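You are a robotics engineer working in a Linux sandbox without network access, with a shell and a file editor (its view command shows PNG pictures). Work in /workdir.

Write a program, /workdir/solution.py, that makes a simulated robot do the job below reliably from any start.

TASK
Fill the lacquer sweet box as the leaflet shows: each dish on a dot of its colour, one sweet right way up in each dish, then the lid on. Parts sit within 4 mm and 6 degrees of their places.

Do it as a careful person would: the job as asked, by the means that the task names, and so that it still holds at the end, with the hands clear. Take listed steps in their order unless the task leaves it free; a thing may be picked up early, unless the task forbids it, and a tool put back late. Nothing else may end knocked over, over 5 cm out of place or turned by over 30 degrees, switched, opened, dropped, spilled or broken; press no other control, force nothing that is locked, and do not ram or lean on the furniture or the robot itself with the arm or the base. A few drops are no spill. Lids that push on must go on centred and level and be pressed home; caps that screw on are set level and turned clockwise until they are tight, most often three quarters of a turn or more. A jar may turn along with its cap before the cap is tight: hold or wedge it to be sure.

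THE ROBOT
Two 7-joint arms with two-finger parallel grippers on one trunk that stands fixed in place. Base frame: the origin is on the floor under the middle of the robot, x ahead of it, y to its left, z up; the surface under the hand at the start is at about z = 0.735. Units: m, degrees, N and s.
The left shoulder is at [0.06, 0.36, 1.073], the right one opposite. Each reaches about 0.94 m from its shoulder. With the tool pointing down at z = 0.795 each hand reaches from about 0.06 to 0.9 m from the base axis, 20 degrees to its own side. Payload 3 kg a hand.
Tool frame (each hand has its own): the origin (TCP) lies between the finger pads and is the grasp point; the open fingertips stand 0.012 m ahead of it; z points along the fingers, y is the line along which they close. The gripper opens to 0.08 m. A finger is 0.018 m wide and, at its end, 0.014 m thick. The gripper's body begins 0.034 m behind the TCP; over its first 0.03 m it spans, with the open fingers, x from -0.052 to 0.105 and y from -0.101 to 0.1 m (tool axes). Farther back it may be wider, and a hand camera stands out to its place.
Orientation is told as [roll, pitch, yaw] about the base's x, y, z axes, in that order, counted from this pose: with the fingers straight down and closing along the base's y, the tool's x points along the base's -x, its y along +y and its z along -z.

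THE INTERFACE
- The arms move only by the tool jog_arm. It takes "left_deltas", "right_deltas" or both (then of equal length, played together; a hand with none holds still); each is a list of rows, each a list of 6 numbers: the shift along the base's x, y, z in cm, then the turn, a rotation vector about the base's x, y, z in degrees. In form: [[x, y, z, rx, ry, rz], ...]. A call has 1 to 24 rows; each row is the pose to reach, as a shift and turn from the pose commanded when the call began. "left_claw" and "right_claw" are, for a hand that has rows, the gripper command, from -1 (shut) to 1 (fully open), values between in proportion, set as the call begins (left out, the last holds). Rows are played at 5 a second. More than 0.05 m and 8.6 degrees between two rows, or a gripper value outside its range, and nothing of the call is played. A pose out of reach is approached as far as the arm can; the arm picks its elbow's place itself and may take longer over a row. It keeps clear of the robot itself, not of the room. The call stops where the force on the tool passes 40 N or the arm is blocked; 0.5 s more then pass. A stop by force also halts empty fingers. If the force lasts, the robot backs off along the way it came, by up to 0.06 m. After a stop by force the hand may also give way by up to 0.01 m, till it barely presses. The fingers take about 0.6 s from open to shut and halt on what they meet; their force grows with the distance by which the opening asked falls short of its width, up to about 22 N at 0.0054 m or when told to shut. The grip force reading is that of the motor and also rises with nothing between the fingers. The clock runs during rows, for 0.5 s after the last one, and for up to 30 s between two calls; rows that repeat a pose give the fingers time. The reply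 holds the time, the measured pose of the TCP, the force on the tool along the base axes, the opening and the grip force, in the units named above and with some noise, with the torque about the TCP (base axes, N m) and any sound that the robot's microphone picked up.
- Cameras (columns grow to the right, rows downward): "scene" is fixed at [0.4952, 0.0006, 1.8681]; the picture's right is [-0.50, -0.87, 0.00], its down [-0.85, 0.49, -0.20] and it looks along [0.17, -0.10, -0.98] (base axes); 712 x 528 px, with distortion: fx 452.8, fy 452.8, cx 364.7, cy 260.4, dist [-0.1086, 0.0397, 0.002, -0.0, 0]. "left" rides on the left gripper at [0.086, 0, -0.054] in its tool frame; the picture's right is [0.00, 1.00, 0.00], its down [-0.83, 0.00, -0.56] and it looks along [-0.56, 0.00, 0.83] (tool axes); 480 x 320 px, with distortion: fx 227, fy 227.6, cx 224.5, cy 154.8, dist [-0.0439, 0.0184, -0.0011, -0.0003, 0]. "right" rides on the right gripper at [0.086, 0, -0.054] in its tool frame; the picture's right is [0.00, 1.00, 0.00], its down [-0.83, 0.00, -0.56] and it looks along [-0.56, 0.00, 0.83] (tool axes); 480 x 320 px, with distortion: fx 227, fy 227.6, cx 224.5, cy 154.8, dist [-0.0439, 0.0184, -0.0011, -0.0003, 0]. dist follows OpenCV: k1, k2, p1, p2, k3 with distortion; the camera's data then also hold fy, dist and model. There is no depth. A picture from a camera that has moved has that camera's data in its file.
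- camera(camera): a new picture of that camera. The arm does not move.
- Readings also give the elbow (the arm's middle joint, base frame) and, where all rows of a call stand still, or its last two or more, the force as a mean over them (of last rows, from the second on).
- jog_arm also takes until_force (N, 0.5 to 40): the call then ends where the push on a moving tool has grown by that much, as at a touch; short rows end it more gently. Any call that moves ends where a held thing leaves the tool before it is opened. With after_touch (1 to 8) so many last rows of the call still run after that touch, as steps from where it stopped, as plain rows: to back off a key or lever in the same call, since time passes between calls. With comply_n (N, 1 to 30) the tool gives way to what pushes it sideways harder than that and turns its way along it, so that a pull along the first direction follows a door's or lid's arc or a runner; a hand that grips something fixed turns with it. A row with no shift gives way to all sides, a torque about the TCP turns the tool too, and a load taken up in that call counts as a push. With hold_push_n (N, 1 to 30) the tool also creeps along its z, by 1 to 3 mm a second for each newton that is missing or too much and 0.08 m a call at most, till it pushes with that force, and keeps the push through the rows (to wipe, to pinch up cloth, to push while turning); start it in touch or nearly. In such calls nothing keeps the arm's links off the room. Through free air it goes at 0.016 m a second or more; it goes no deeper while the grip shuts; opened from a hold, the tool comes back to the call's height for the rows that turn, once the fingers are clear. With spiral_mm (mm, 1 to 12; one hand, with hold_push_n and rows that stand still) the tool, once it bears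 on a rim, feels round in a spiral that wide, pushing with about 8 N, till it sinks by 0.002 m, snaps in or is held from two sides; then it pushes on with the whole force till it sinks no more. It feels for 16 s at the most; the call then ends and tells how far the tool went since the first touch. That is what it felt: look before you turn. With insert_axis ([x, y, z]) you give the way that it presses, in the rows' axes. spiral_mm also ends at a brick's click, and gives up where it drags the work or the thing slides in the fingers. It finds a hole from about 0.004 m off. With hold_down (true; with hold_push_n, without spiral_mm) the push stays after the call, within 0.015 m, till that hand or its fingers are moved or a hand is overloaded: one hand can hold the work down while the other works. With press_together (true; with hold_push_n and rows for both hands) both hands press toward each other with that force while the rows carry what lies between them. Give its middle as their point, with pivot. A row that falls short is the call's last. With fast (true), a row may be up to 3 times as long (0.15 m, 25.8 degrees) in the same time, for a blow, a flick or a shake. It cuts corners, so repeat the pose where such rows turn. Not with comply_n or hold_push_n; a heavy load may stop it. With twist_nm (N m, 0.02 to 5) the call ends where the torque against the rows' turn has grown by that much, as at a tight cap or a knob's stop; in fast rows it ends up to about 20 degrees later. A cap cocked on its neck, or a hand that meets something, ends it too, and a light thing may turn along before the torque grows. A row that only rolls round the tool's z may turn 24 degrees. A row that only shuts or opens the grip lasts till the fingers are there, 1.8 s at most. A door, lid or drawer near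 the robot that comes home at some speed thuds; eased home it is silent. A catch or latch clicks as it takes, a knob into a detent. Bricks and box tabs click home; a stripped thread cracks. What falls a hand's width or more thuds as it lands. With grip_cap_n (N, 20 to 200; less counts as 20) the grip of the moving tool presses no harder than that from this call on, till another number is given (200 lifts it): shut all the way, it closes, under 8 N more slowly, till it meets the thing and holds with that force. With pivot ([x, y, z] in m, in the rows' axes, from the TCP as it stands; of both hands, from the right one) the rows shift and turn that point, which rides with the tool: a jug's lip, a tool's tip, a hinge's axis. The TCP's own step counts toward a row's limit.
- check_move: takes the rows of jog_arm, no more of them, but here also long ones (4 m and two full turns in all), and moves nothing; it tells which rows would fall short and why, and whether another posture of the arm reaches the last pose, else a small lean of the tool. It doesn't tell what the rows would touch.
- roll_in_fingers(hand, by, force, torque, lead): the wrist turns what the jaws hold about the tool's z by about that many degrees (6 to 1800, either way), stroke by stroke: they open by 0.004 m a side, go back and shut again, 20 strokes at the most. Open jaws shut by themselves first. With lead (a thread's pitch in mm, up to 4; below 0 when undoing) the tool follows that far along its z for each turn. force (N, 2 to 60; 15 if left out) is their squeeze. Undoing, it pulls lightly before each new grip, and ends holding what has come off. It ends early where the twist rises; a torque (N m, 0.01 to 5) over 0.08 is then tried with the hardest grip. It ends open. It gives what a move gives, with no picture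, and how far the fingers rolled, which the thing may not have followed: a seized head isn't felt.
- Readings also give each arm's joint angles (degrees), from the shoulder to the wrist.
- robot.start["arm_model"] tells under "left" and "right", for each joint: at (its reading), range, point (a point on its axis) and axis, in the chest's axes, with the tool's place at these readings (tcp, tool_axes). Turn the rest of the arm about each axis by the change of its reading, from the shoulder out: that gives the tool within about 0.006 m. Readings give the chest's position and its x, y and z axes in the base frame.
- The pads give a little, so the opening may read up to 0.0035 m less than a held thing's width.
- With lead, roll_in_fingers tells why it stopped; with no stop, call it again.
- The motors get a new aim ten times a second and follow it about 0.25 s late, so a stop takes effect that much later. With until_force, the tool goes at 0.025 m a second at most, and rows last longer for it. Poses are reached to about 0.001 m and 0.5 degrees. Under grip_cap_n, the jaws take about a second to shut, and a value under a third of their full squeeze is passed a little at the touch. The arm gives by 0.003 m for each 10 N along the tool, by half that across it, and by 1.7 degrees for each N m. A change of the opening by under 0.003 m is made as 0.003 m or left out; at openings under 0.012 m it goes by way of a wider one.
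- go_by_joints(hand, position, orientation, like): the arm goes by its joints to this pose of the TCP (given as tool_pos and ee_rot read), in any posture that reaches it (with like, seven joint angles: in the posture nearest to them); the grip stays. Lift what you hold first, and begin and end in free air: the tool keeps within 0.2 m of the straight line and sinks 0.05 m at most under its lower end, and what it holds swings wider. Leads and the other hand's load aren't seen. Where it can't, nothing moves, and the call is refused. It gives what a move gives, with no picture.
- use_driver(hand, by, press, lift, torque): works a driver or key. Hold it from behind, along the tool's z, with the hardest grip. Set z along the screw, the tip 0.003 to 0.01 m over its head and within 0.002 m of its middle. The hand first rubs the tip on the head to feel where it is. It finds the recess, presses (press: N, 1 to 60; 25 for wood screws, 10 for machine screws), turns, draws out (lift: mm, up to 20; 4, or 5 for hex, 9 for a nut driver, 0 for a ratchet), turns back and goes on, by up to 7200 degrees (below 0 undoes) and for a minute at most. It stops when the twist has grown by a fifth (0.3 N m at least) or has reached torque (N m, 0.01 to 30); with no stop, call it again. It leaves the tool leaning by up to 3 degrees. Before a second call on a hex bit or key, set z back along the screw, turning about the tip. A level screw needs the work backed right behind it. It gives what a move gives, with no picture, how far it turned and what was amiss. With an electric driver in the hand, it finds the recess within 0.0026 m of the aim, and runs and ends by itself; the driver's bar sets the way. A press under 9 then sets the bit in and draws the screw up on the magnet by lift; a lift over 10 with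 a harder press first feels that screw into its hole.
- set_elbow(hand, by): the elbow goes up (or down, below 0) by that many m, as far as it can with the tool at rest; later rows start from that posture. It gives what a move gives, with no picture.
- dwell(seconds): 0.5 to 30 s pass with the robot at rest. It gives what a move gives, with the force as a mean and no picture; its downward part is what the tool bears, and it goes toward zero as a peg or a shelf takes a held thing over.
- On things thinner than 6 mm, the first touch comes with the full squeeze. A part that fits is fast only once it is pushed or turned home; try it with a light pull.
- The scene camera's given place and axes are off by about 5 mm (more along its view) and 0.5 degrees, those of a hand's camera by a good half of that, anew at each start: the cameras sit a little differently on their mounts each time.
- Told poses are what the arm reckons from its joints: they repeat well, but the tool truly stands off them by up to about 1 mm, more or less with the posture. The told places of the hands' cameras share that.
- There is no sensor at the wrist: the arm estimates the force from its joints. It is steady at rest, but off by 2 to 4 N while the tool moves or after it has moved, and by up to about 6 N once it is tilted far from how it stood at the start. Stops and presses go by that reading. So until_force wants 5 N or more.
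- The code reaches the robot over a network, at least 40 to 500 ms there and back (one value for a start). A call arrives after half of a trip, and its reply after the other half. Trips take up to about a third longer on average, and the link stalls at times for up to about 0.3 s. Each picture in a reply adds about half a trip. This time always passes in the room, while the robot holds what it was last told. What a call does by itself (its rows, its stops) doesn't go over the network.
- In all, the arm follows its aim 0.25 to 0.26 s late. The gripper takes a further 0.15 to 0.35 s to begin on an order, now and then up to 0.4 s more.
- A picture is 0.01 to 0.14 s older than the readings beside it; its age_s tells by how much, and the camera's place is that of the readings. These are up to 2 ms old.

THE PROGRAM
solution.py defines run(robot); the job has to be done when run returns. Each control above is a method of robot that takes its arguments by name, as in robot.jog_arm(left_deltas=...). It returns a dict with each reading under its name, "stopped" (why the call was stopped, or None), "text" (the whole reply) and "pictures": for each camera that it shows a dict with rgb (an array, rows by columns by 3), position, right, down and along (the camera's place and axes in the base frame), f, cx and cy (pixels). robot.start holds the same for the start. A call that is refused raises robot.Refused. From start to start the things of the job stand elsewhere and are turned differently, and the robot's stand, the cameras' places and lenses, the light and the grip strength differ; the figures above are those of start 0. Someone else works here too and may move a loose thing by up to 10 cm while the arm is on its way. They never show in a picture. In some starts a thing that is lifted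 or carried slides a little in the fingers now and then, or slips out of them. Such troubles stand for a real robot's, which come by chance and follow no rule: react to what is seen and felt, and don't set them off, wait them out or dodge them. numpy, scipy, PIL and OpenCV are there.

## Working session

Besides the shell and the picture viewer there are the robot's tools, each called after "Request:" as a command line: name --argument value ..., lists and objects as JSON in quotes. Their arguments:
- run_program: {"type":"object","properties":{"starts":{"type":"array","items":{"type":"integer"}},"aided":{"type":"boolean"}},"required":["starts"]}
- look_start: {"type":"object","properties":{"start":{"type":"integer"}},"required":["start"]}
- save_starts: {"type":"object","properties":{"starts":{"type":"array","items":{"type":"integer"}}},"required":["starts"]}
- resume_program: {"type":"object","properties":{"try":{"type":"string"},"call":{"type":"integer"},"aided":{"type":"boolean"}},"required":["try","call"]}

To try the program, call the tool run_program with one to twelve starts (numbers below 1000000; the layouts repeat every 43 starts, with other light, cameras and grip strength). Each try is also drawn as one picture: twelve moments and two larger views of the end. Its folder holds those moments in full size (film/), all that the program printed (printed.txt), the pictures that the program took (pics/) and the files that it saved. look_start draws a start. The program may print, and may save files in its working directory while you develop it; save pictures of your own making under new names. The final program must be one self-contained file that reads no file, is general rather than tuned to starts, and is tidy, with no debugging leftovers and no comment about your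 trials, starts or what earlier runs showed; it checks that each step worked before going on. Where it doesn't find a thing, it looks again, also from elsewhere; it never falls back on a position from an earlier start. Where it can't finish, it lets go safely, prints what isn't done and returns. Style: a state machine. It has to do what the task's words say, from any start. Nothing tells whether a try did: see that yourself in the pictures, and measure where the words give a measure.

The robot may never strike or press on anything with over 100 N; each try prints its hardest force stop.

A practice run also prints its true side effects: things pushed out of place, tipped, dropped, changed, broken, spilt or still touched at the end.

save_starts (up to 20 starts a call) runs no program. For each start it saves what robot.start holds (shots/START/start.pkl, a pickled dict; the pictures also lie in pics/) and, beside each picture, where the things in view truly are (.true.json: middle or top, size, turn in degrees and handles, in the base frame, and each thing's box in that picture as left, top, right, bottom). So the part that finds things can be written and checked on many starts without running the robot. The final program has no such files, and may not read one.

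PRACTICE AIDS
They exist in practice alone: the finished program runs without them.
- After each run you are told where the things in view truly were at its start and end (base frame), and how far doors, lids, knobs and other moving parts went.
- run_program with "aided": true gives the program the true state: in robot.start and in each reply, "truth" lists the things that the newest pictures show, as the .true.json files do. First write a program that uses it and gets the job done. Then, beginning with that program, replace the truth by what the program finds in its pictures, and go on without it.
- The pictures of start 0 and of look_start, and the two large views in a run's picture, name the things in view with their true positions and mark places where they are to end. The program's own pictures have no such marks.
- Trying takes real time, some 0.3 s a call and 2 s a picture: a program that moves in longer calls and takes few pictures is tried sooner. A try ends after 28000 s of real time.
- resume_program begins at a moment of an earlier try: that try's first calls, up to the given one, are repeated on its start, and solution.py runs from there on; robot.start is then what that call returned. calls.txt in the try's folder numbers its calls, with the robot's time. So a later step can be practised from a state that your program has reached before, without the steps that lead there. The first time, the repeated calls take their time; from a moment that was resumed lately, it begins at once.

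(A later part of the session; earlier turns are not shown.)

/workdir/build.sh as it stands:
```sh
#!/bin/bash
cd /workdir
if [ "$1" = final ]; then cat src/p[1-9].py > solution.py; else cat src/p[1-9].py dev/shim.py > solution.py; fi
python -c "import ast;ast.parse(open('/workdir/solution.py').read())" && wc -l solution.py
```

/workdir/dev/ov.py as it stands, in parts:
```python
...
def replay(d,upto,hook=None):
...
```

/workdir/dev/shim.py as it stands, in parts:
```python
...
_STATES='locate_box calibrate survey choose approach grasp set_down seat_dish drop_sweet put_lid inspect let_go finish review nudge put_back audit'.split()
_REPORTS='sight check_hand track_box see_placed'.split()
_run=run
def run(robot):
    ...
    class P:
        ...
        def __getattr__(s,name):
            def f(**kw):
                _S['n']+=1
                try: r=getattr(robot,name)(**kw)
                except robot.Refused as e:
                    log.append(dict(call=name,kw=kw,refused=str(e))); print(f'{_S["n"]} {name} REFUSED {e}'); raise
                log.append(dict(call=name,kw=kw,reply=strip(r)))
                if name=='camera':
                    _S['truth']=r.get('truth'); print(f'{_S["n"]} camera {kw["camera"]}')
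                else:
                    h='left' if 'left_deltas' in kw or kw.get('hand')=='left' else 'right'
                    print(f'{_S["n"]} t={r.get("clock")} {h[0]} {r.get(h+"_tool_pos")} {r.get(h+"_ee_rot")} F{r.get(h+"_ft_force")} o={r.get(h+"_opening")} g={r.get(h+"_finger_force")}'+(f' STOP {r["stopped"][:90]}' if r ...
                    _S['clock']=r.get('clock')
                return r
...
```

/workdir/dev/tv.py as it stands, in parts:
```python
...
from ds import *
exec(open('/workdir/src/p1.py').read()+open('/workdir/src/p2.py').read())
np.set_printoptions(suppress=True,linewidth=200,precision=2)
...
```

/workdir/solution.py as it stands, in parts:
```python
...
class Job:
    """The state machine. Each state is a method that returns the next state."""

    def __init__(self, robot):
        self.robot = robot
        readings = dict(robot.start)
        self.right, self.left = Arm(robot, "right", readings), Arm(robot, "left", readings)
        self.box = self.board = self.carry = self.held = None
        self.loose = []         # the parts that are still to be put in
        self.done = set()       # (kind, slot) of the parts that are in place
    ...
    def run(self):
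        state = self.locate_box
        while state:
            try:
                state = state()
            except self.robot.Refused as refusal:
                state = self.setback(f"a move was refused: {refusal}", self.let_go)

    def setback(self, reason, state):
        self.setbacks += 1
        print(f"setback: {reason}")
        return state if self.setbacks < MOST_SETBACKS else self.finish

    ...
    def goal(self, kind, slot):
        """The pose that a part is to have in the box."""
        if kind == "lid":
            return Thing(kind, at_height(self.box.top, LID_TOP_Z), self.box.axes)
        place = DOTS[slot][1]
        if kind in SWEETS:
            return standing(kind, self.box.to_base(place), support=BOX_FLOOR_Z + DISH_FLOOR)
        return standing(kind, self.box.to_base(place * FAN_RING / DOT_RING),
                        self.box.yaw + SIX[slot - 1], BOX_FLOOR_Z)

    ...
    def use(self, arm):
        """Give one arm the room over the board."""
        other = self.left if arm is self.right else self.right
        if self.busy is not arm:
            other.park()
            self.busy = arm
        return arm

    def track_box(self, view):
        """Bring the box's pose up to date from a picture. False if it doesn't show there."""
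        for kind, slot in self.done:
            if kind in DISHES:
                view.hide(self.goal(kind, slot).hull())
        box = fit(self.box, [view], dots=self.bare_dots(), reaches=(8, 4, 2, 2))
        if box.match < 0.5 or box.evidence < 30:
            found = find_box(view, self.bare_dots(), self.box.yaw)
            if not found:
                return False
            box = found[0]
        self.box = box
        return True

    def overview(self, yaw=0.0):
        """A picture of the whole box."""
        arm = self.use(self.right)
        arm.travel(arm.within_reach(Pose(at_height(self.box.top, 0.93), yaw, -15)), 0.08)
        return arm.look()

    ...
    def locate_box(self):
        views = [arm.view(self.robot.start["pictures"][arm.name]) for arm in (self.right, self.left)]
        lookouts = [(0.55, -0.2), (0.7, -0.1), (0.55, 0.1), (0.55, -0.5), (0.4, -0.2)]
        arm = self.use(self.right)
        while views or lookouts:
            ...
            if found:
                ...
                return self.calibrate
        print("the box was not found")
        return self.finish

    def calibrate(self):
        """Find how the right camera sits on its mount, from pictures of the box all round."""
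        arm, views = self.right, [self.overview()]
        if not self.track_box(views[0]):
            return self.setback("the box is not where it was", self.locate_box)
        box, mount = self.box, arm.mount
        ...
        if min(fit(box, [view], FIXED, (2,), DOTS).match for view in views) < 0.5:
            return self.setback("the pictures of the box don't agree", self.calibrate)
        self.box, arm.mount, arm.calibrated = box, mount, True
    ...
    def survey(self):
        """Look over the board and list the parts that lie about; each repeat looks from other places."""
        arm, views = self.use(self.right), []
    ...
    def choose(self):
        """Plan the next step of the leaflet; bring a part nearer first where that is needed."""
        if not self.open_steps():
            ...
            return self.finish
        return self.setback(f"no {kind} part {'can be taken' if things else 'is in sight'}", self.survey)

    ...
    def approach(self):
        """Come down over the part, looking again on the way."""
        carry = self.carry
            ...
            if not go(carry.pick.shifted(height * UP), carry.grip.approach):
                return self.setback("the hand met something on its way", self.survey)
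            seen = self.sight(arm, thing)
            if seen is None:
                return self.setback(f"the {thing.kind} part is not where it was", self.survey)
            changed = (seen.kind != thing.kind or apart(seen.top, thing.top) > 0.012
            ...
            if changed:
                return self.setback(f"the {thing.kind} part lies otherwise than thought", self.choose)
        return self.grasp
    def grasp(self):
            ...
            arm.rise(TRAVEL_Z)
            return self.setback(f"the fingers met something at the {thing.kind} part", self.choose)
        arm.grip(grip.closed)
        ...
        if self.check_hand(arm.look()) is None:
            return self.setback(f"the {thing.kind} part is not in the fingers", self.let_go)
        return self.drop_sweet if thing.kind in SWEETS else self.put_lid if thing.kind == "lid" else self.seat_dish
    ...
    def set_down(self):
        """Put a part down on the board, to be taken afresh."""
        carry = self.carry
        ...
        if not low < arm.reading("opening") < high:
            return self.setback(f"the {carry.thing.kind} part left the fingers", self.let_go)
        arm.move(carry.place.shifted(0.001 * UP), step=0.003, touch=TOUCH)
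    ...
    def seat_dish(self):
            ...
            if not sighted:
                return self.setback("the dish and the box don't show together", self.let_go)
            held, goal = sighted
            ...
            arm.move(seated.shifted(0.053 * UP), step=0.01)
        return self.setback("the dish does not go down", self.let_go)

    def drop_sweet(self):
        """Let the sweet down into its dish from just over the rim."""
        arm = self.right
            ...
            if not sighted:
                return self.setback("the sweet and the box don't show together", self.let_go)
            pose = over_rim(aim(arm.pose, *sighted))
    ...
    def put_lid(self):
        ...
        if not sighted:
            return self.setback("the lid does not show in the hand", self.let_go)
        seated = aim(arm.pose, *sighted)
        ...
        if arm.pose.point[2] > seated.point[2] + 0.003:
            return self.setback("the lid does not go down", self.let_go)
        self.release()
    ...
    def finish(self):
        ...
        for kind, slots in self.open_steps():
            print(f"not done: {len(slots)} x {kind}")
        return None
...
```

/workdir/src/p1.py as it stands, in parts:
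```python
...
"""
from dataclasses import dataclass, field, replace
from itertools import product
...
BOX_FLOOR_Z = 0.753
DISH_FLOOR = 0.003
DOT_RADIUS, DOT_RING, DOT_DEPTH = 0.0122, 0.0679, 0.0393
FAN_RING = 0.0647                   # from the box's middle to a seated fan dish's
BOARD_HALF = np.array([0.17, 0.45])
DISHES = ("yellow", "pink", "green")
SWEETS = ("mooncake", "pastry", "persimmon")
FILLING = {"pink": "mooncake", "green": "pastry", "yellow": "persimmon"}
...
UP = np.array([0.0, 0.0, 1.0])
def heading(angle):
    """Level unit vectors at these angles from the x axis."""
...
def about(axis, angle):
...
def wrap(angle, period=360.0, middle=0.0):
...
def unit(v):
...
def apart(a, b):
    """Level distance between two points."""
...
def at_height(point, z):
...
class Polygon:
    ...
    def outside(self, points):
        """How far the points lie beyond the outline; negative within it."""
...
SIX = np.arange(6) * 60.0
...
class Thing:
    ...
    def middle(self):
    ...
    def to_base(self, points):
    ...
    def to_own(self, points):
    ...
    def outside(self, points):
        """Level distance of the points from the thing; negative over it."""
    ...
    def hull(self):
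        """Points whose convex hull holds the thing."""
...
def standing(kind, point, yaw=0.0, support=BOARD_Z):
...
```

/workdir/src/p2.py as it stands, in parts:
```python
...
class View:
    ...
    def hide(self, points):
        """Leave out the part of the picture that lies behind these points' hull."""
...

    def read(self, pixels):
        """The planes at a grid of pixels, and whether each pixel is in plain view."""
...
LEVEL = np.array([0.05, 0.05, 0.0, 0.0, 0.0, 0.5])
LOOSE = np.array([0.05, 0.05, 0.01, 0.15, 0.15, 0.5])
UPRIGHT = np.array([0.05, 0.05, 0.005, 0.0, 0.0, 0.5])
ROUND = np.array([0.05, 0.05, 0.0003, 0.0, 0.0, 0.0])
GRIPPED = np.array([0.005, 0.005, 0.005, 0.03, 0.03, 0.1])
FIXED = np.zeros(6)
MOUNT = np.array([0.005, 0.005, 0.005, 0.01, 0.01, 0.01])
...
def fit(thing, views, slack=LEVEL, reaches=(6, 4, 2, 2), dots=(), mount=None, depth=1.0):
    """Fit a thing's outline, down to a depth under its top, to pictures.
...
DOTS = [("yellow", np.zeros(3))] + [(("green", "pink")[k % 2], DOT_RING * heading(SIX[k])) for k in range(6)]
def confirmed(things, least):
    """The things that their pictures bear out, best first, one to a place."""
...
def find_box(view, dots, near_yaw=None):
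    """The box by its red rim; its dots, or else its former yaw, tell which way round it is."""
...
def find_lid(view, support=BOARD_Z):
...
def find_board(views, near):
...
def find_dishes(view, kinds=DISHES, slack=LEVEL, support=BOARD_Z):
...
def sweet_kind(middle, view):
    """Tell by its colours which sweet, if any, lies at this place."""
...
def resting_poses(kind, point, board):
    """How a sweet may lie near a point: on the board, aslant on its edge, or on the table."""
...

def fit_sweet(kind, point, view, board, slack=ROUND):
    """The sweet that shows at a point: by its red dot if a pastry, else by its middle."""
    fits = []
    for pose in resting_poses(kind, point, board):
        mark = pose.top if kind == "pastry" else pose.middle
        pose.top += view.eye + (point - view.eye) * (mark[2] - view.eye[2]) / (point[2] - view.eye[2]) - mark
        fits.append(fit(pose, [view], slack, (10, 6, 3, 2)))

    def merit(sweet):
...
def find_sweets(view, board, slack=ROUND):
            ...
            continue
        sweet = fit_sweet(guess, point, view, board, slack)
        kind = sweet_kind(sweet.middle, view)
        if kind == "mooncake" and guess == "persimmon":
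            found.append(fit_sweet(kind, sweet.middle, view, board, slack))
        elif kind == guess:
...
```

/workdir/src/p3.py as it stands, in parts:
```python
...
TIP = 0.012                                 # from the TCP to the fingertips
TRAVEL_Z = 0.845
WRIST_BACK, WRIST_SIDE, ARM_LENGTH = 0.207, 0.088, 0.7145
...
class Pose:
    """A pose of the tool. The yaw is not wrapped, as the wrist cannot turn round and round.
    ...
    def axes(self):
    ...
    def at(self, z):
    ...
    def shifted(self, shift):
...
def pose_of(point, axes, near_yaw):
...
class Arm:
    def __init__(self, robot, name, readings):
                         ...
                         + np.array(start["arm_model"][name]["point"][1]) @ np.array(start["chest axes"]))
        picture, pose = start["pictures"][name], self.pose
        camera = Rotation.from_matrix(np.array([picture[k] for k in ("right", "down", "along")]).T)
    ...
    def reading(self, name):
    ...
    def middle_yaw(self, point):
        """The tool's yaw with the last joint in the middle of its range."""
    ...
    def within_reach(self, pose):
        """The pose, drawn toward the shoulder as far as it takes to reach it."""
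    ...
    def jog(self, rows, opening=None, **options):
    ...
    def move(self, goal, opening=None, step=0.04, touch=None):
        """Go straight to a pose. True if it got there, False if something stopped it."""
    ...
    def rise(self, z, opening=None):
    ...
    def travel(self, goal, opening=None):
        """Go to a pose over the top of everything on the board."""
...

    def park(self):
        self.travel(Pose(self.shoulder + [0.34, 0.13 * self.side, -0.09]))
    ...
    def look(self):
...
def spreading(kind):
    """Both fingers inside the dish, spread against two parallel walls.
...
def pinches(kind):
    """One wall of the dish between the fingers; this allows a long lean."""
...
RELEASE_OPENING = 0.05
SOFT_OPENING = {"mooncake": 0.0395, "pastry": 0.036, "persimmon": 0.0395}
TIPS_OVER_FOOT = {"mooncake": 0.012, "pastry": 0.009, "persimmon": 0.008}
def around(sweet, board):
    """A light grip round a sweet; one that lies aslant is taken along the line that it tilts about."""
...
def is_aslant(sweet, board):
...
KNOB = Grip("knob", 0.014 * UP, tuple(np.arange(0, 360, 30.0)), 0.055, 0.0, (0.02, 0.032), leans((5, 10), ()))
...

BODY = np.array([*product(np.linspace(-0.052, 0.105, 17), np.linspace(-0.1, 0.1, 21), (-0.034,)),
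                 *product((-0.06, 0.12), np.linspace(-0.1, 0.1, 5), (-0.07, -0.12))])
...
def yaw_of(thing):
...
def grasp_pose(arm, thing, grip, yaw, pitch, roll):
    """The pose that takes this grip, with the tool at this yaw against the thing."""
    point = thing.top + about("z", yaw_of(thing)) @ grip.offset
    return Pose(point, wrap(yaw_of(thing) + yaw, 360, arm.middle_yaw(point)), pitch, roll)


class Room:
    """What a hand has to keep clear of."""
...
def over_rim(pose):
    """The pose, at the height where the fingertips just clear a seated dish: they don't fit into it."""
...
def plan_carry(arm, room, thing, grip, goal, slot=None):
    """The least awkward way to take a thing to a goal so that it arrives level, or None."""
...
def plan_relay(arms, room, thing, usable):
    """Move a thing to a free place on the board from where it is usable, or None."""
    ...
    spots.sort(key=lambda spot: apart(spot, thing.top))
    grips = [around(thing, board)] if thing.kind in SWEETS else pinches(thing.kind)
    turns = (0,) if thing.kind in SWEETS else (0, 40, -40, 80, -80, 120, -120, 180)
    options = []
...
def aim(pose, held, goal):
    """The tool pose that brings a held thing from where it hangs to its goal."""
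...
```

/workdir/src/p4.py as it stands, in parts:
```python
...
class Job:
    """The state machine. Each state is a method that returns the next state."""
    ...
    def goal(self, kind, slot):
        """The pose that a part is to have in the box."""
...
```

```bash
cd /workdir/dev; cat > t5.py <<'E'
from ov import *
import io,contextlib
# per overview picture of a logged run: seated-rim match for every slot
SEATED=np.array([0.001,0.001,0,0,0,0.02])
for d in sys.argv[1:]:
    rows=[]
    def hook(j,r):
        f=Job.inspect
        def g():
            keep={}
            ov=j.overview
            def o(*a):
                v=ov(*a); keep['v']=v; keep['c']=v.clear.copy(); return v
            j.overview=o; s=f(j); j.overview=ov
            v=keep['v']; v.clear=keep['c']; out=[]
            for k,(col,_) in enumerate(DOTS):
                g_=j.goal(col,k); s_=fit(g_,[v],SEATED,(3,2),depth=0.003)
                t=fit(g_,[v],GRIPPED,(3,2,2),depth=0.003)
                sw=fit(j.goal(FILLING[col],k),[v],ROUND,(8,5,3,2)); kd=sweet_kind(sw.middle,v)
                out.append(f"{'*' if (col,k) in j.done else ' '}{s_.match:.2f}/{t.match:.2f}"+(f"{'*' if (FILLING[col],k) in j.done else ' '}{(kd or '-')[:2]}{sw.match:.1f}" if kd or (FILLING[col],k) in j.done else ''))
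            rows.append(f'{r.n} '+' |'.join(out)); return s
        j.inspect=g
    with contextlib.redirect_stdout(io.StringIO()): replay(d,10**9,hook)
    print(d); print('\n'.join(rows))
E
python t5.py 013_start1 013_start17 013_start25
```

```text
013_start1
81 *0.90/0.96 | 0.03/0.10 pa0.2 | 0.00/0.02 | 0.00/0.22 | 0.06/0.05 | 0.00/0.13 | 0.00/0.00
101 *0.90/0.96 | 0.03/0.04 | 0.00/0.02 | 0.00/0.00 |*0.87/0.87 | 0.00/0.12 | 0.00/0.00
121 *0.85/0.98 | 0.04/0.10 |*0.89/0.97 pa0.3 | 0.12/0.21 |*0.91/0.92 | 0.00/0.24 | 0.00/0.04
156 *0.86/0.99 | 0.04/0.04 |*0.92/0.97 | 0.10/0.10 |*0.87/0.91 | 0.15/0.26 |*0.85/0.89
176 *0.75/0.89 | 0.03/0.12 pa0.2 |*0.92/0.97 |*0.93/0.85 |*0.79/0.90 | 0.15/0.26 |*0.89/0.92
196 *0.68/0.80 | 0.06/0.05 |*0.92/0.97 |*0.93/0.94 |*0.86/0.88 |*0.87/0.87 |*0.86/0.89
232 *0.60/0.71 |*0.93/0.73 |*0.93/0.96 |*0.93/0.92 |*0.84/0.88 |*0.89/0.88 |*0.87/0.80
252 *0.66/0.72 |*0.88/0.80 |*0.95/0.98*mo0.8 |*0.93/0.88 |*0.88/0.94 |*0.89/0.86 |*0.89/0.85
285 *0.62/0.71 |*0.93/0.80 |*0.96/0.98*mo0.8 |*0.90/0.92 |*0.80/0.86 |*0.89/0.88 |*0.91/0.83*mo0.6
318 *0.60/0.70 |*0.93/0.78 |*0.94/0.95*mo0.5 |*0.91/0.87 |*0.88/0.92*mo0.6 |*0.83/0.80 |*0.87/0.85*mo0.7
338 *0.61/0.66 |*0.93/0.80 |*0.96/0.97*mo0.8 |*0.88/0.88 |*0.85/0.87*mo0.6 |*0.87/0.87*pa0.8 |*0.89/0.83*mo0.7
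371 *0.64/0.70 |*0.87/0.72*pa0.8 |*0.94/0.94*mo0.7 |*0.90/0.92 |*0.94/0.89*mo0.6 |*0.89/0.88*pa0.9 |*0.87/0.82*mo0.6
460 *0.59/0.70 |*0.78/0.79*pa0.8 |*0.96/0.97*mo0.5 |*0.88/0.86*pa0.8 |*0.86/0.91*mo0.6 |*0.85/0.80*pa0.9 |*0.89/0.81*mo0.6
480 *0.61/0.70*pe0.7 |*0.87/0.76*pa0.8 |*0.92/0.97*mo0.7 |*0.86/0.86*pa0.8 |*0.86/0.86*mo0.5 |*0.82/0.81*pa0.9 |*0.89/0.81*mo0.6
497 *0.20/0.24*pe0.3 |*0.06/0.11*-0.5 |*0.03/0.03*-0.2 |*0.03/0.04*-0.3 |*0.08/0.07*pe0.3 |*0.05/0.06*pe0.4 |*0.03/0.04*-0.2
013_start17
53 *0.90/0.98 | 0.02/0.12 | 0.00/0.02 | 0.06/0.21 | 0.06/0.06 | 0.02/0.14 | 0.00/0.02
73 *0.84/0.92 | 0.04/0.12 pa0.2 | 0.00/0.00 | 0.08/0.21 |*0.91/0.96 | 0.11/0.14 | 0.00/0.02
93 *0.88/0.96 | 0.01/0.11 |*0.93/0.92 pa0.2 | 0.15/0.36 |*0.96/0.98 | 0.12/0.12 | 0.00/0.00
129 *0.92/0.90 | 0.02/0.11 |*0.96/0.91 pa0.3 | 0.16/0.36 |*0.91/0.95 | 0.15/0.24 |*0.84/0.75 pa0.3
149 *0.81/0.81 | 0.04/0.13 pa0.2 |*0.89/0.95 |*0.82/0.83 |*0.95/0.96 | 0.12/0.25 |*0.84/0.82 pa0.3
170 *0.76/0.73 | 0.03/0.10 |*0.87/0.93 |*0.81/0.81 |*0.94/0.90 |*0.74/0.74 |*0.85/0.81
198 *0.64/0.70 |*0.90/0.83 |*0.91/0.87 |*0.83/0.86 |*0.87/0.95 |*0.74/0.74 |*0.81/0.85
218 *0.67/0.65 |*0.94/0.78 |*0.96/0.85*mo0.5 |*0.84/0.86 |*0.89/0.98 |*0.71/0.72 |*0.86/0.74
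238 *0.67/0.67 |*0.95/0.66 |*0.94/0.81*mo0.5 |*0.85/0.82 |*0.95/0.92*mo0.6 |*0.74/0.74 |*0.80/0.82
258 *0.65/0.68 |*0.85/0.78 |*0.90/0.78*mo0.6 |*0.84/0.82 |*0.95/0.94*mo0.6 |*0.74/0.74 |*0.84/0.80*mo0.9
278 *0.70/0.71 |*0.95/0.82 |*0.88/0.81*mo0.6 |*0.85/0.85 |*0.90/0.95*mo0.6 |*0.74/0.71*pa0.8 |*0.80/0.87*mo0.8
013_start25
67 *0.92/0.92 | 0.02/0.09 | 0.00/0.02 | 0.06/0.20 | 0.06/0.06 | 0.00/0.00 | 0.00/0.00
87 *0.94/0.92 | 0.01/0.11 pa0.2 | 0.00/0.03 | 0.06/0.21 |*0.78/0.87 | 0.00/0.00 | 0.00/0.00
107 *0.90/0.90 | 0.03/0.12 pa0.2 |*0.85/0.88 pa0.3 | 0.14/0.33 |*0.85/0.91 | 0.00/0.14 | 0.00/0.03
143 *0.90/0.93 | 0.05/0.14 |*0.90/0.88 pa0.2 | 0.15/0.35 |*0.89/0.93 | 0.15/0.15 |*0.83/0.84 pa0.2
170 *0.80/0.82 | 0.02/0.13 |*0.94/0.88 |*0.94/0.94 |*0.71/0.81 | 0.15/0.15 |*0.81/0.77 pa0.3
198 *0.81/0.73 | 0.02/0.12 |*0.91/0.97 |*0.93/0.90 |*0.66/0.77 |*0.69/0.73 |*0.86/0.81
```

```bash
cd /workdir; cp -r src /tmp/src_bak_013; python - <<'E'
import re
def sub(path,a,b,n=1):
    s=open(path).read(); assert s.count(a)>=1,(path,a); open(path,'w').write(s.replace(a,b,n))
p2,p3='src/p2.py','src/p3.py'
sub(p2,'''GRIPPED = np.array([0.005, 0.005, 0.005, 0.03, 0.03, 0.1])
''','''SEATED = np.array([0.001, 0.001, 0.0, 0.0, 0.0, 0.02])
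GRIPPED = np.array([0.003, 0.003, 0.0003, 0.0, 0.0, 0.05])
''')
sub(p2,'''def fit_sweet(kind, point, view, board, slack=ROUND):
    """The sweet that shows at a point: by its red dot if a pastry, else by its middle."""
    fits = []
    for pose in resting_poses(kind, point, board):
        mark = pose.top if kind == "pastry" else pose.middle
        pose.top += view.eye + (point - view.eye) * (mark[2] - view.eye[2]) / (point[2] - view.eye[2]) - mark
        fits.append(fit(pose, [view], slack, (10, 6, 3, 2)))
''','''def mark_of(sweet):
    """The point that a sweet is found by: a pastry's red dot, or else its middle."""
    return sweet.top if sweet.kind == "pastry" else sweet.middle


def fit_sweet(kind, point, views, board, slack=ROUND):
    """The sweet whose mark shows at this point in the last picture."""
    fits, eye = [], views[-1].eye
    for pose in resting_poses(kind, point, board):
        mark = mark_of(pose)
        pose.top += eye + (point - eye) * (mark[2] - eye[2]) / (point[2] - eye[2]) - mark
        fits.append(fit(pose, views, slack, (10, 6, 3, 2)))
''')
sub(p2,'sweet = fit_sweet(guess, point, view, board, slack)','sweet = fit_sweet(guess, point, [view], board, slack)')
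sub(p2,'fit_sweet(kind, sweet.middle, view, board, slack)','fit_sweet(kind, sweet.middle, [view], board, slack)')
sub(p3,'TRAVEL_Z = 0.845','TRAVEL_Z = 0.838')
sub(p3,'''    def park(self):''','''    def wiggle(self, radius, depth):
        """Press down by a little and go round in a widening spiral, then back to its middle."""
        share = np.sqrt(np.linspace(0, 1, 22))
        points = np.vstack([radius * share[:, None] * heading(3 * 360 * share), np.zeros((2, 3))])
        self.jog(np.hstack([100 * (points - depth * UP), np.zeros_like(points)]))

    def park(self):''')
sub(p3,'"mooncake": 0.0395, "pastry": 0.036, "persimmon": 0.0395','"mooncake": 0.0402, "pastry": 0.036, "persimmon": 0.0402')
sub(p3,'''BODY = np.array(''','''
def grips_for(thing, board):
    """The ways to hold a thing; only the first one goes into the box."""
    if thing.kind in SWEETS:
        return [around(thing, board)]
    return [KNOB] if thing.kind == "lid" else [spreading(thing.kind), *pinches(thing.kind)]


BODY = np.array(''')
sub(p3,'''    point = thing.top + about("z", yaw_of(thing)) @ grip.offset
    return Pose(point, wrap(yaw_of(thing) + yaw, 360, arm.middle_yaw(point)), pitch, roll)
''','''    frame = np.eye(3) if thing.kind in SWEETS else thing.axes
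    point = thing.top + frame @ grip.offset
    return pose_of(point, frame @ Pose(point, yaw, pitch, roll).axes, arm.middle_yaw(point))
''')
sub(p3,'''    grips = [around(thing, board)] if thing.kind in SWEETS else pinches(thing.kind)
''','''    grips = grips_for(thing, board)
''')
E
cat > src/p4.py <<'E'


# ---------------------------------------------------------------- the job

# The leaflet's order: the dishes by colour, then the sweets, then the lid.
STEPS = ([(colour, [k for k, dot in enumerate(DOTS) if dot[0] == colour]) for colour in DISHES]
         + [(FILLING[colour], [k for k, dot in enumerate(DOTS) if dot[0] == colour])
            for colour in ("pink", "green", "yellow")]
         + [("lid", [0])])
LID_TOP_Z = 0.798
RIB_HEIGHT = 0.007
TOLERANCE = 0.004
TOUCH = 6.5             # newtons that end a guarded move
LEAST_SQUEEZE = 2.0     # newtons that hold a sweet
MOST_SETBACKS = 30


class Job:
    """The state machine. Each state is a method that returns the next state."""

    def __init__(self, robot):
        self.robot = robot
        readings = dict(robot.start)
        self.right, self.left = Arm(robot, "right", readings), Arm(robot, "left", readings)
        self.box = self.board = self.carry = None
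        self.held = None        # place and axes of the held part in the tool's frame
        self.loose = []         # the parts that are still to be put in
        self.done = set()       # (kind, slot) of the parts that are in place
        self.busy = None        # the arm that is over the board
        self.surveys = 0        # since the last step that worked
        self.setbacks = 0

    def run(self):
        state = self.locate_box
        while state:
            try:
                state = state()
            except self.robot.Refused as refusal:
                state = self.setback(f"a move was refused: {refusal}", self.let_go)

    def setback(self, reason, state):
        self.setbacks += 1
        print(f"setback: {reason}")
        return state if self.setbacks < MOST_SETBACKS or state == self.let_go else self.finish

    # ------------------------------------------------------------ what is known

    def goal(self, kind, slot):
        """The pose that a part is to have in the box."""
        if kind == "lid":
            return Thing(kind, at_height(self.box.top, LID_TOP_Z), self.box.axes)
        place = DOTS[slot][1]
        if kind in SWEETS:
            return standing(kind, self.box.to_base(place), support=BOX_FLOOR_Z + DISH_FLOOR)
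        return standing(kind, self.box.to_base(place * FAN_RING / DOT_RING),
                        self.box.yaw + SIX[slot - 1], BOX_FLOOR_Z)

    def open_steps(self):
        steps = [(kind, [k for k in slots if (kind, k) not in self.done]) for kind, slots in STEPS]
        return [(kind, slots) for kind, slots in steps if slots]

    def bare_dots(self):
        return [dot for k, dot in enumerate(DOTS) if (dot[0], k) not in self.done]

    def room(self):
        seated = [self.goal(kind, slot) for kind, slot in self.done if kind in DISHES]
        return Room(self.board, [self.box, *self.loose, *seated])

    def use(self, arm):
        """Give one arm the room over the board."""
        other = self.left if arm is self.right else self.right
        if self.busy is not arm:
            other.park()
            self.busy = arm
        return arm

    def track_box(self, view):
        """Bring the box's pose up to date from a picture. False if it doesn't show there."""
        view = view.without([self.goal(kind, slot) for kind, slot in self.done if kind in DISHES])
        box = fit(self.box, [view], dots=self.bare_dots(), reaches=(8, 4, 2, 2))
        if box.match < 0.5 or box.evidence < 30:
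            found = find_box(view, self.bare_dots(), self.box.yaw)
            if not found:
                return False
            box = found[0]
        self.box = box
        return True

    def overview(self, yaw=0.0):
        """A picture of the whole box."""
        arm = self.use(self.right)
        arm.travel(arm.within_reach(Pose(at_height(self.box.top, 0.93), yaw, -15)), 0.08)
        return arm.look()

    # ------------------------------------------------------------ looking

    def locate_box(self):
        views = [arm.view(self.robot.start["pictures"][arm.name]) for arm in (self.right, self.left)]
        lookouts = [(0.55, -0.2), (0.7, -0.1), (0.55, 0.1), (0.55, -0.5), (0.4, -0.2)]
        arm = self.use(self.right)
        while views or lookouts:
            if not views:
                arm.travel(Pose(at_height(lookouts.pop(0), 1.05), 0, -10), 0.08)
                views.append(arm.look())
            found = find_box(views.pop(0), DOTS)
            if found:
                self.box = found[0]
                return self.calibrate
        print("the box was not found")
        return self.finish

    def calibrate(self):
        """Find how the right camera sits on its mount, from pictures of the box all round."""
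        arm, views = self.right, [self.overview()]
        if not self.track_box(views[0]):
            return self.setback("the box is not where it was", self.locate_box)
        box, mount = self.box, arm.mount
        for yaw, z in ((-70, 0.87), (0, 0.88), (85, 0.85), (160, 0.88)):
            arm.travel(arm.within_reach(Pose(at_height(box.top, z), yaw)))
            views.append(arm.look())
            box, mount = fit(box, views, reaches=(16, 10, 6, 3), dots=DOTS, mount=mount)
        box, mount = fit(box, views, reaches=(3, 2, 2), dots=DOTS, mount=mount)
        if min(fit(box, [view], FIXED, (2,), DOTS).match for view in views) < 0.5:
            return self.setback("the pictures of the box don't agree", self.calibrate)
        self.box, arm.mount, arm.calibrated = box, mount, True
        return self.survey

    def survey(self):
        """Look over the board and list the parts that lie about; each repeat looks from other places."""
        arm, views = self.use(self.right), []
        shift = 0.05 * heading(120.0 * self.surveys) * (self.surveys > 0)
        self.surveys += 1
        front = [(-0.17, y, -20) for y in (0.36, 0.12, -0.15, -0.42)]
        for x, y, pitch in front + [(-0.04, y, -12) for y in (-0.36, -0.02, 0.28)]:
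            point = at_height(self.box.top + shift + [x, y, 0], 0.97)
            arm.travel(arm.within_reach(Pose(point, 0, pitch)), 0.08)
            views.append(arm.look())
        if not self.track_box(views[5]) and not self.track_box(self.overview()):
            return self.setback("the box is not where it was", self.locate_box)
        self.board = self.board or find_board(views, self.box.top)
        found = []
        for view in views:
            for thing in find_lid(view) + find_dishes(view) + find_sweets(view, self.board):
                steepness = unit(view.eye - thing.top)[2]
                size = 100 if thing.kind == "lid" else 1 if thing.kind in SWEETS else 5
                found.append(replace(thing, evidence=size * thing.evidence * steepness ** 2))
        self.loose = [thing for thing in confirmed(found, 0.0)
                      if self.box.outside(thing.middle) > 0.005 and self.board.outside(thing.middle) < 0.12
                      and self.board.to_own(thing.middle)[0] < BOARD_HALF[0] + 0.03]
        return self.choose

    def sight(self, arm, thing, views):
        """Find a loose part again in the newest picture, also if it was moved."""
        view = views[-1]
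        if thing.kind in SWEETS:
            slack = ROUND if arm.calibrated else ROUND + [0, 0, 0.005, 0, 0, 0]
            found = find_sweets(view, self.board, slack)
        else:
            slack = LEVEL if arm.calibrated else UPRIGHT
            same = fit(thing, [view], slack, (10, 6, 3, 2) if arm.calibrated else (20, 12, 6, 3, 2))
            if same.match > 0.6 and same.shown > 0.25:
                found = [same]
            else:
                found = find_lid(view) if thing.kind == "lid" else find_dishes(view, [thing.kind], slack)
        others = [other for other in self.loose if other is not thing] + [self.box]
        found = [new for new in found if apart(new.top, thing.top) < 0.13
                 and all(other.outside(new.middle) > 0 for other in others)]
        seen = min(found, key=lambda new: apart(new.top, thing.top), default=None)
        if seen and seen.kind in SWEETS and len(views) > 1 and apart(seen.top, thing.top) < 0.012:
            return fit_sweet(seen.kind, mark_of(seen), views, self.board, slack)
        return seen

    def feels_held(self):
        """Whether the fingers' readings show the part between them."""
        arm, grip = self.carry.arm, self.carry.grip
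        return (grip.holds[0] < arm.reading("opening") < grip.holds[1]
                and (grip.name == "spread" or arm.reading("finger_force") > LEAST_SQUEEZE / 2))

    def check_hand(self, view):
        """The held part as a picture shows it, or None if it doesn't show in the fingers."""
        kind = self.carry.thing.kind
        guess = Thing(kind, view.tcp + view.tool @ self.held[0], view.tool @ self.held[1])
        if kind in SWEETS:
            held = fit(guess, [view], ROUND, (12, 8, 4, 2, 2))
            return held if sweet_kind(held.middle, view) and held.match > 0.3 else None
        held = fit(guess, [view], GRIPPED)
        for reaches in ((6, 4, 2, 2), (24, 16, 10, 6, 3, 2)):
            if held.match < 0.85:
                slid = fit(guess, [view], LOOSE, reaches)
                if slid.match > held.match + 0.15:
                    held = slid
                    self.held = ((held.top - view.tcp) @ view.tool, view.tool.T @ held.axes)
        return held if held.match > 0.35 else None

    def line_up(self):
        """Look at the held part and the box in one picture, and give the pose that puts it in.

        None if the part has left its place in the fingers, or the box its place on the board.
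        """
        carry, view = self.carry, self.right.look()
        held = self.check_hand(view) if self.feels_held() else None
        if held is None or (held.kind != "lid" and not self.track_box(view.without([held]))):
            return None
        if held.kind in SWEETS and apart(held.top, view.tcp + view.tool @ self.held[0]) > 0.003:
            return None
        goal = self.goal(held.kind, carry.slot)
        return aim(self.right.pose, held, goal) if apart(goal.top, carry.goal.top) < 0.02 else None

    def see_placed(self, kind, slot, view):
        """Whether a picture shows a part in its place."""
        goal = self.goal(kind, slot)
        if kind == "lid":
            seen = fit(goal, [view], LOOSE, (8, 5, 3, 2))
            return (seen.match > 0.4 and seen.tilt < 2 and seen.top[2] < goal.top[2] + TOLERANCE
                    and apart(seen.top, goal.top) < TOLERANCE)
        if kind in DISHES:
            seen = fit(goal, [view], SEATED, (3, 2), depth=0.003)
            return seen.match > 0.5 and apart(seen.top, goal.top) < TOLERANCE
        seen = fit(goal, [view], ROUND, (16, 8, 5, 3, 2))
        return seen.match > 0.4 and sweet_kind(seen.middle, view) == kind

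    # ------------------------------------------------------------ deciding

    def plan_direct(self, thing, slots, room):
        if thing.kind in SWEETS and is_aslant(thing, self.board):
            return None
        grip = grips_for(thing, self.board)[0]
        plans = [plan_carry(self.right, room, thing, grip, self.goal(thing.kind, slot), slot) for slot in slots]
        return min(filter(None, plans), key=lambda carry: carry.cost, default=None)

    def choose(self):
        """Plan the next step of the leaflet; bring a part nearer first where that is needed."""
        if not self.open_steps():
            return self.finish
        kind, slots = self.open_steps()[0]
        room = self.room()
        things = sorted((t for t in self.loose if t.kind == kind), key=lambda t: apart(t.top, self.box.top))
        plans = [self.plan_direct(thing, slots, room) for thing in things]
        self.carry = min(filter(None, plans), key=lambda carry: carry.cost, default=None)
        for thing in things:
            if self.carry is None:
                rest = Room(self.board, [other for other in room.things if other is not thing])
                self.carry = plan_relay([self.right, self.left], room, thing,
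                                        lambda moved: self.plan_direct(moved, slots, rest))
        if self.carry:
            return self.approach
        if self.surveys > 3:
            return self.finish
        return self.setback(f"no {kind} part {'can be taken' if things else 'is in sight'}", self.survey)

    # ------------------------------------------------------------ handling

    def approach(self):
        """Come down over the part, looking again on the way."""
        carry = self.carry
        arm, thing, planned, views = self.use(carry.arm), carry.thing, replace(carry.thing), []
        for height, go in ((0.085, arm.travel), (0.035, arm.move)):
            if not go(carry.pick.shifted(height * UP), carry.grip.approach):
                return self.setback("the hand met something on its way", self.survey)
            views.append(arm.look())
            seen = self.sight(arm, thing, views)
            if seen is None:
                return self.setback(f"the {thing.kind} part is not where it was", self.survey)
            changed = (seen.kind != planned.kind or apart(seen.top, planned.top) > 0.012
                       or abs(wrap(yaw_of(seen) - yaw_of(planned))) > 10
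                       or (len(views) > 1 and abs(seen.tilt - planned.tilt) > 15))
            if not arm.calibrated and not changed:
                seen.top[2] = thing.top[2]
            thing.kind, thing.top, thing.axes = seen.kind, seen.top, seen.axes
            if changed:
                return self.setback(f"the {thing.kind} part lies otherwise than thought", self.choose)
        return self.grasp

    def grasp(self):
        carry = self.carry
        arm, thing, grip, pick = carry.arm, carry.thing, carry.grip, carry.pick
        arm.move(pick.shifted(0.025 * UP), touch=TOUCH)
        arm.move(pick, step=0.004, touch=TOUCH)
        if arm.pose.point[2] > pick.point[2] + 0.003:
            arm.rise(TRAVEL_Z)
            return self.setback(f"the fingers met something at the {thing.kind} part", self.choose)
        arm.grip(grip.closed)
        for tighter in (0.0008, 0.0016):
            if thing.kind in SWEETS and arm.reading("finger_force") < LEAST_SQUEEZE:
                arm.grip(grip.closed + 0.004)
                arm.grip(grip.closed - tighter)
        pose = arm.pose
        self.held = ((thing.top - at_height(pick.point, pose.point[2])) @ pick.axes, pick.axes.T @ thing.axes)
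        self.loose.remove(thing)
        if not (self.feels_held() and arm.rise(TRAVEL_Z) and self.feels_held()):
            return self.setback(f"the {thing.kind} part is not in the fingers", self.let_go)
        if carry.slot is None:
            return self.set_down
        return self.drop_sweet if thing.kind in SWEETS else self.put_lid if thing.kind == "lid" else self.seat_dish

    def release(self):
        arm, grip = self.carry.arm, self.carry.grip
        arm.grip(min(grip.approach, RELEASE_OPENING))
        self.held = None
        arm.rise(TRAVEL_Z)

    def set_down(self):
        """Put a part down on the board, to be taken afresh."""
        carry = self.carry
        if not (carry.arm.travel(carry.place.shifted(0.02 * UP)) and self.feels_held()):
            return self.setback(f"the {carry.thing.kind} part left the fingers", self.let_go)
        carry.arm.move(carry.place.shifted(0.001 * UP), step=0.003, touch=TOUCH)
        self.release()
        self.loose.append(standing(carry.goal.kind, carry.goal.top, yaw_of(carry.goal)))
        return self.choose

    def seat_dish(self):
        """Lower the dish between the ribs by sight; where it rests on one, feel for the way in."""
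        arm, seated = self.right, self.carry.place
        for attempt in range(5):
            seated = arm.travel(seated.shifted(0.053 * UP)) and self.line_up()
            if not seated:
                return self.setback("the dish and the box don't show together", self.let_go)
            arm.move(seated.shifted(0.048 * UP))
            for height, step in ((0.016, 0.006), (0.009, 0.002), (0.001, 0.0013)):
                if not arm.move(seated.shifted(height * UP), step=step, touch=TOUCH):
                    break
            if abs(arm.pose.point[2] - seated.point[2] - RIB_HEIGHT) < RIB_HEIGHT / 2 and self.feels_held():
                arm.wiggle(0.0024, 0.0018)
                arm.move(arm.pose.at(seated.point[2] + 0.001), step=0.0013, touch=TOUCH)
            if arm.pose.point[2] - seated.point[2] < RIB_HEIGHT / 2:
                self.release()
                return self.inspect
        return self.setback("the dish does not go down", self.let_go)

    def drop_sweet(self):
        """Let the sweet down into its dish from just over the rim."""
        arm = self.right
        pose = arm.travel(self.carry.place.shifted(0.038 * UP)) and self.line_up()
        if not pose:
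            return self.setback("the sweet and the box don't show together", self.let_go)
        lowest = over_rim(pose)
        arm.move(pose.shifted(-0.005 * UP))
        for height, step in ((0.008, 0.006), (0.0, 0.003)):
            if not arm.move(lowest.shifted(height * UP), step=step, touch=TOUCH):
                break
        if arm.pose.point[2] > lowest.point[2] + 0.004 and self.feels_held():
            return self.setback("the sweet does not go down", self.let_go)
        self.release()
        return self.inspect

    def put_lid(self):
        arm = self.right
        seated = arm.travel(self.carry.place.shifted(0.033 * UP)) and self.line_up()
        if not seated:
            return self.setback("the lid does not show in the hand", self.let_go)
        arm.move(seated.shifted(0.028 * UP))
        arm.move(seated.shifted(0.016 * UP), step=0.004, touch=TOUCH)
        arm.move(seated.shifted(-0.003 * UP), step=0.002, touch=10)
        if arm.pose.point[2] > seated.point[2] + 0.003:
            return self.setback("the lid does not go down", self.let_go)
        self.release()
        return self.inspect

    def inspect(self):
        """Check from above that the new part is in its place, and that the others still are."""
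        new = (self.carry.thing.kind, self.carry.slot)
        self.done.add(new)
        doubtful = {new} if new[0] == "lid" else set(self.done)
        for yaw in (0, 60, -60, 120):
            view = self.overview(yaw)
            if new[0] == "lid" or self.track_box(view):
                doubtful = {part for part in doubtful if not self.see_placed(*part, view)}
            if not doubtful:
                self.surveys = 0
                return self.choose
        self.done -= doubtful
        return self.setback(f"not in place: {sorted(doubtful)}", self.survey)

    def let_go(self):
        """Empty the hand; a part that it still holds goes back to where it was taken."""
        if self.held is not None:
            arm, pick = self.carry.arm, self.carry.pick
            if self.feels_held():
                arm.travel(pick.shifted(0.02 * UP))
                arm.move(pick.shifted(0.001 * UP), step=0.003, touch=TOUCH)
            self.release()
        return self.survey if self.setbacks < MOST_SETBACKS else self.finish

    def finish(self):
        for arm in (self.left, self.right):
            arm.park()
        for kind, slots in self.open_steps():
            print(f"not done: {len(slots)} x {kind}")
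        return None


def run(robot):
    Job(robot).run()
E
python - <<'E'
def sub(path,a,b,n=1):
    s=open(path).read(); assert s.count(a)>=1,(path,a); open(path,'w').write(s.replace(a,b,n))
sub('/workdir/src/p2.py','''    def read(self, pixels):''','''    def without(self, things):
        """This picture, less what these things cover."""
        view = copy(self)
        view.clear = self.clear.copy()
        for thing in things:
            view.hide(thing.hull())
        return view

    def read(self, pixels):''')
sub('/workdir/src/p1.py','from dataclasses import','from copy import copy\nfrom dataclasses import')
sub('/workdir/dev/shim.py',"_REPORTS='sight check_hand track_box see_placed'.split()","_REPORTS='sight check_hand track_box'.split()")
E
./build.sh; cd dev; time python tp.py '[0,1,2]'
```

```text
1395 solution.py
0 [ 0.8  -0.18] 12s/4 ye0 pi6 pi4(5.000000000000007,0.0) L(7.999999999999998,0.0)>pi2(4.999999999999995,0.0) gr3 L(-24.999999999999996,0.0)>gr5 L>gr1(-0.0,-7.999999999999992) mo4[10] mo6[11] R>mo2(4.999999999999995,0.0)[15] pa5[10] pa3[11] pa1(9.99999999999999,1.5902773407317584e-15)[21] pe0[10] li0 
1 [ 0.7  -0.13] 9s/1 ye0 pi4 pi2(9.99999999999999,3.1805546814635168e-15) L>pi6 gr3 gr5(4.999999999999995,3.0000000000000027) L>gr1 mo2[10] R>mo6[10] R>mo4[10] pa5[10] R>pa1[10] R>pa3[11] pe0[10] li0 
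2 [ 0.7  -0.28] 10s/3 ye0 pi4 pi2 L>pi6 gr3 gr1 gr5 mo2[10] mo4[10] R>mo6[11] pa5[10] pa1[10] pa3[11] pe0[10] li0 
real	0m31.081s
user	0m30.329s
sys	0m0.169s
```

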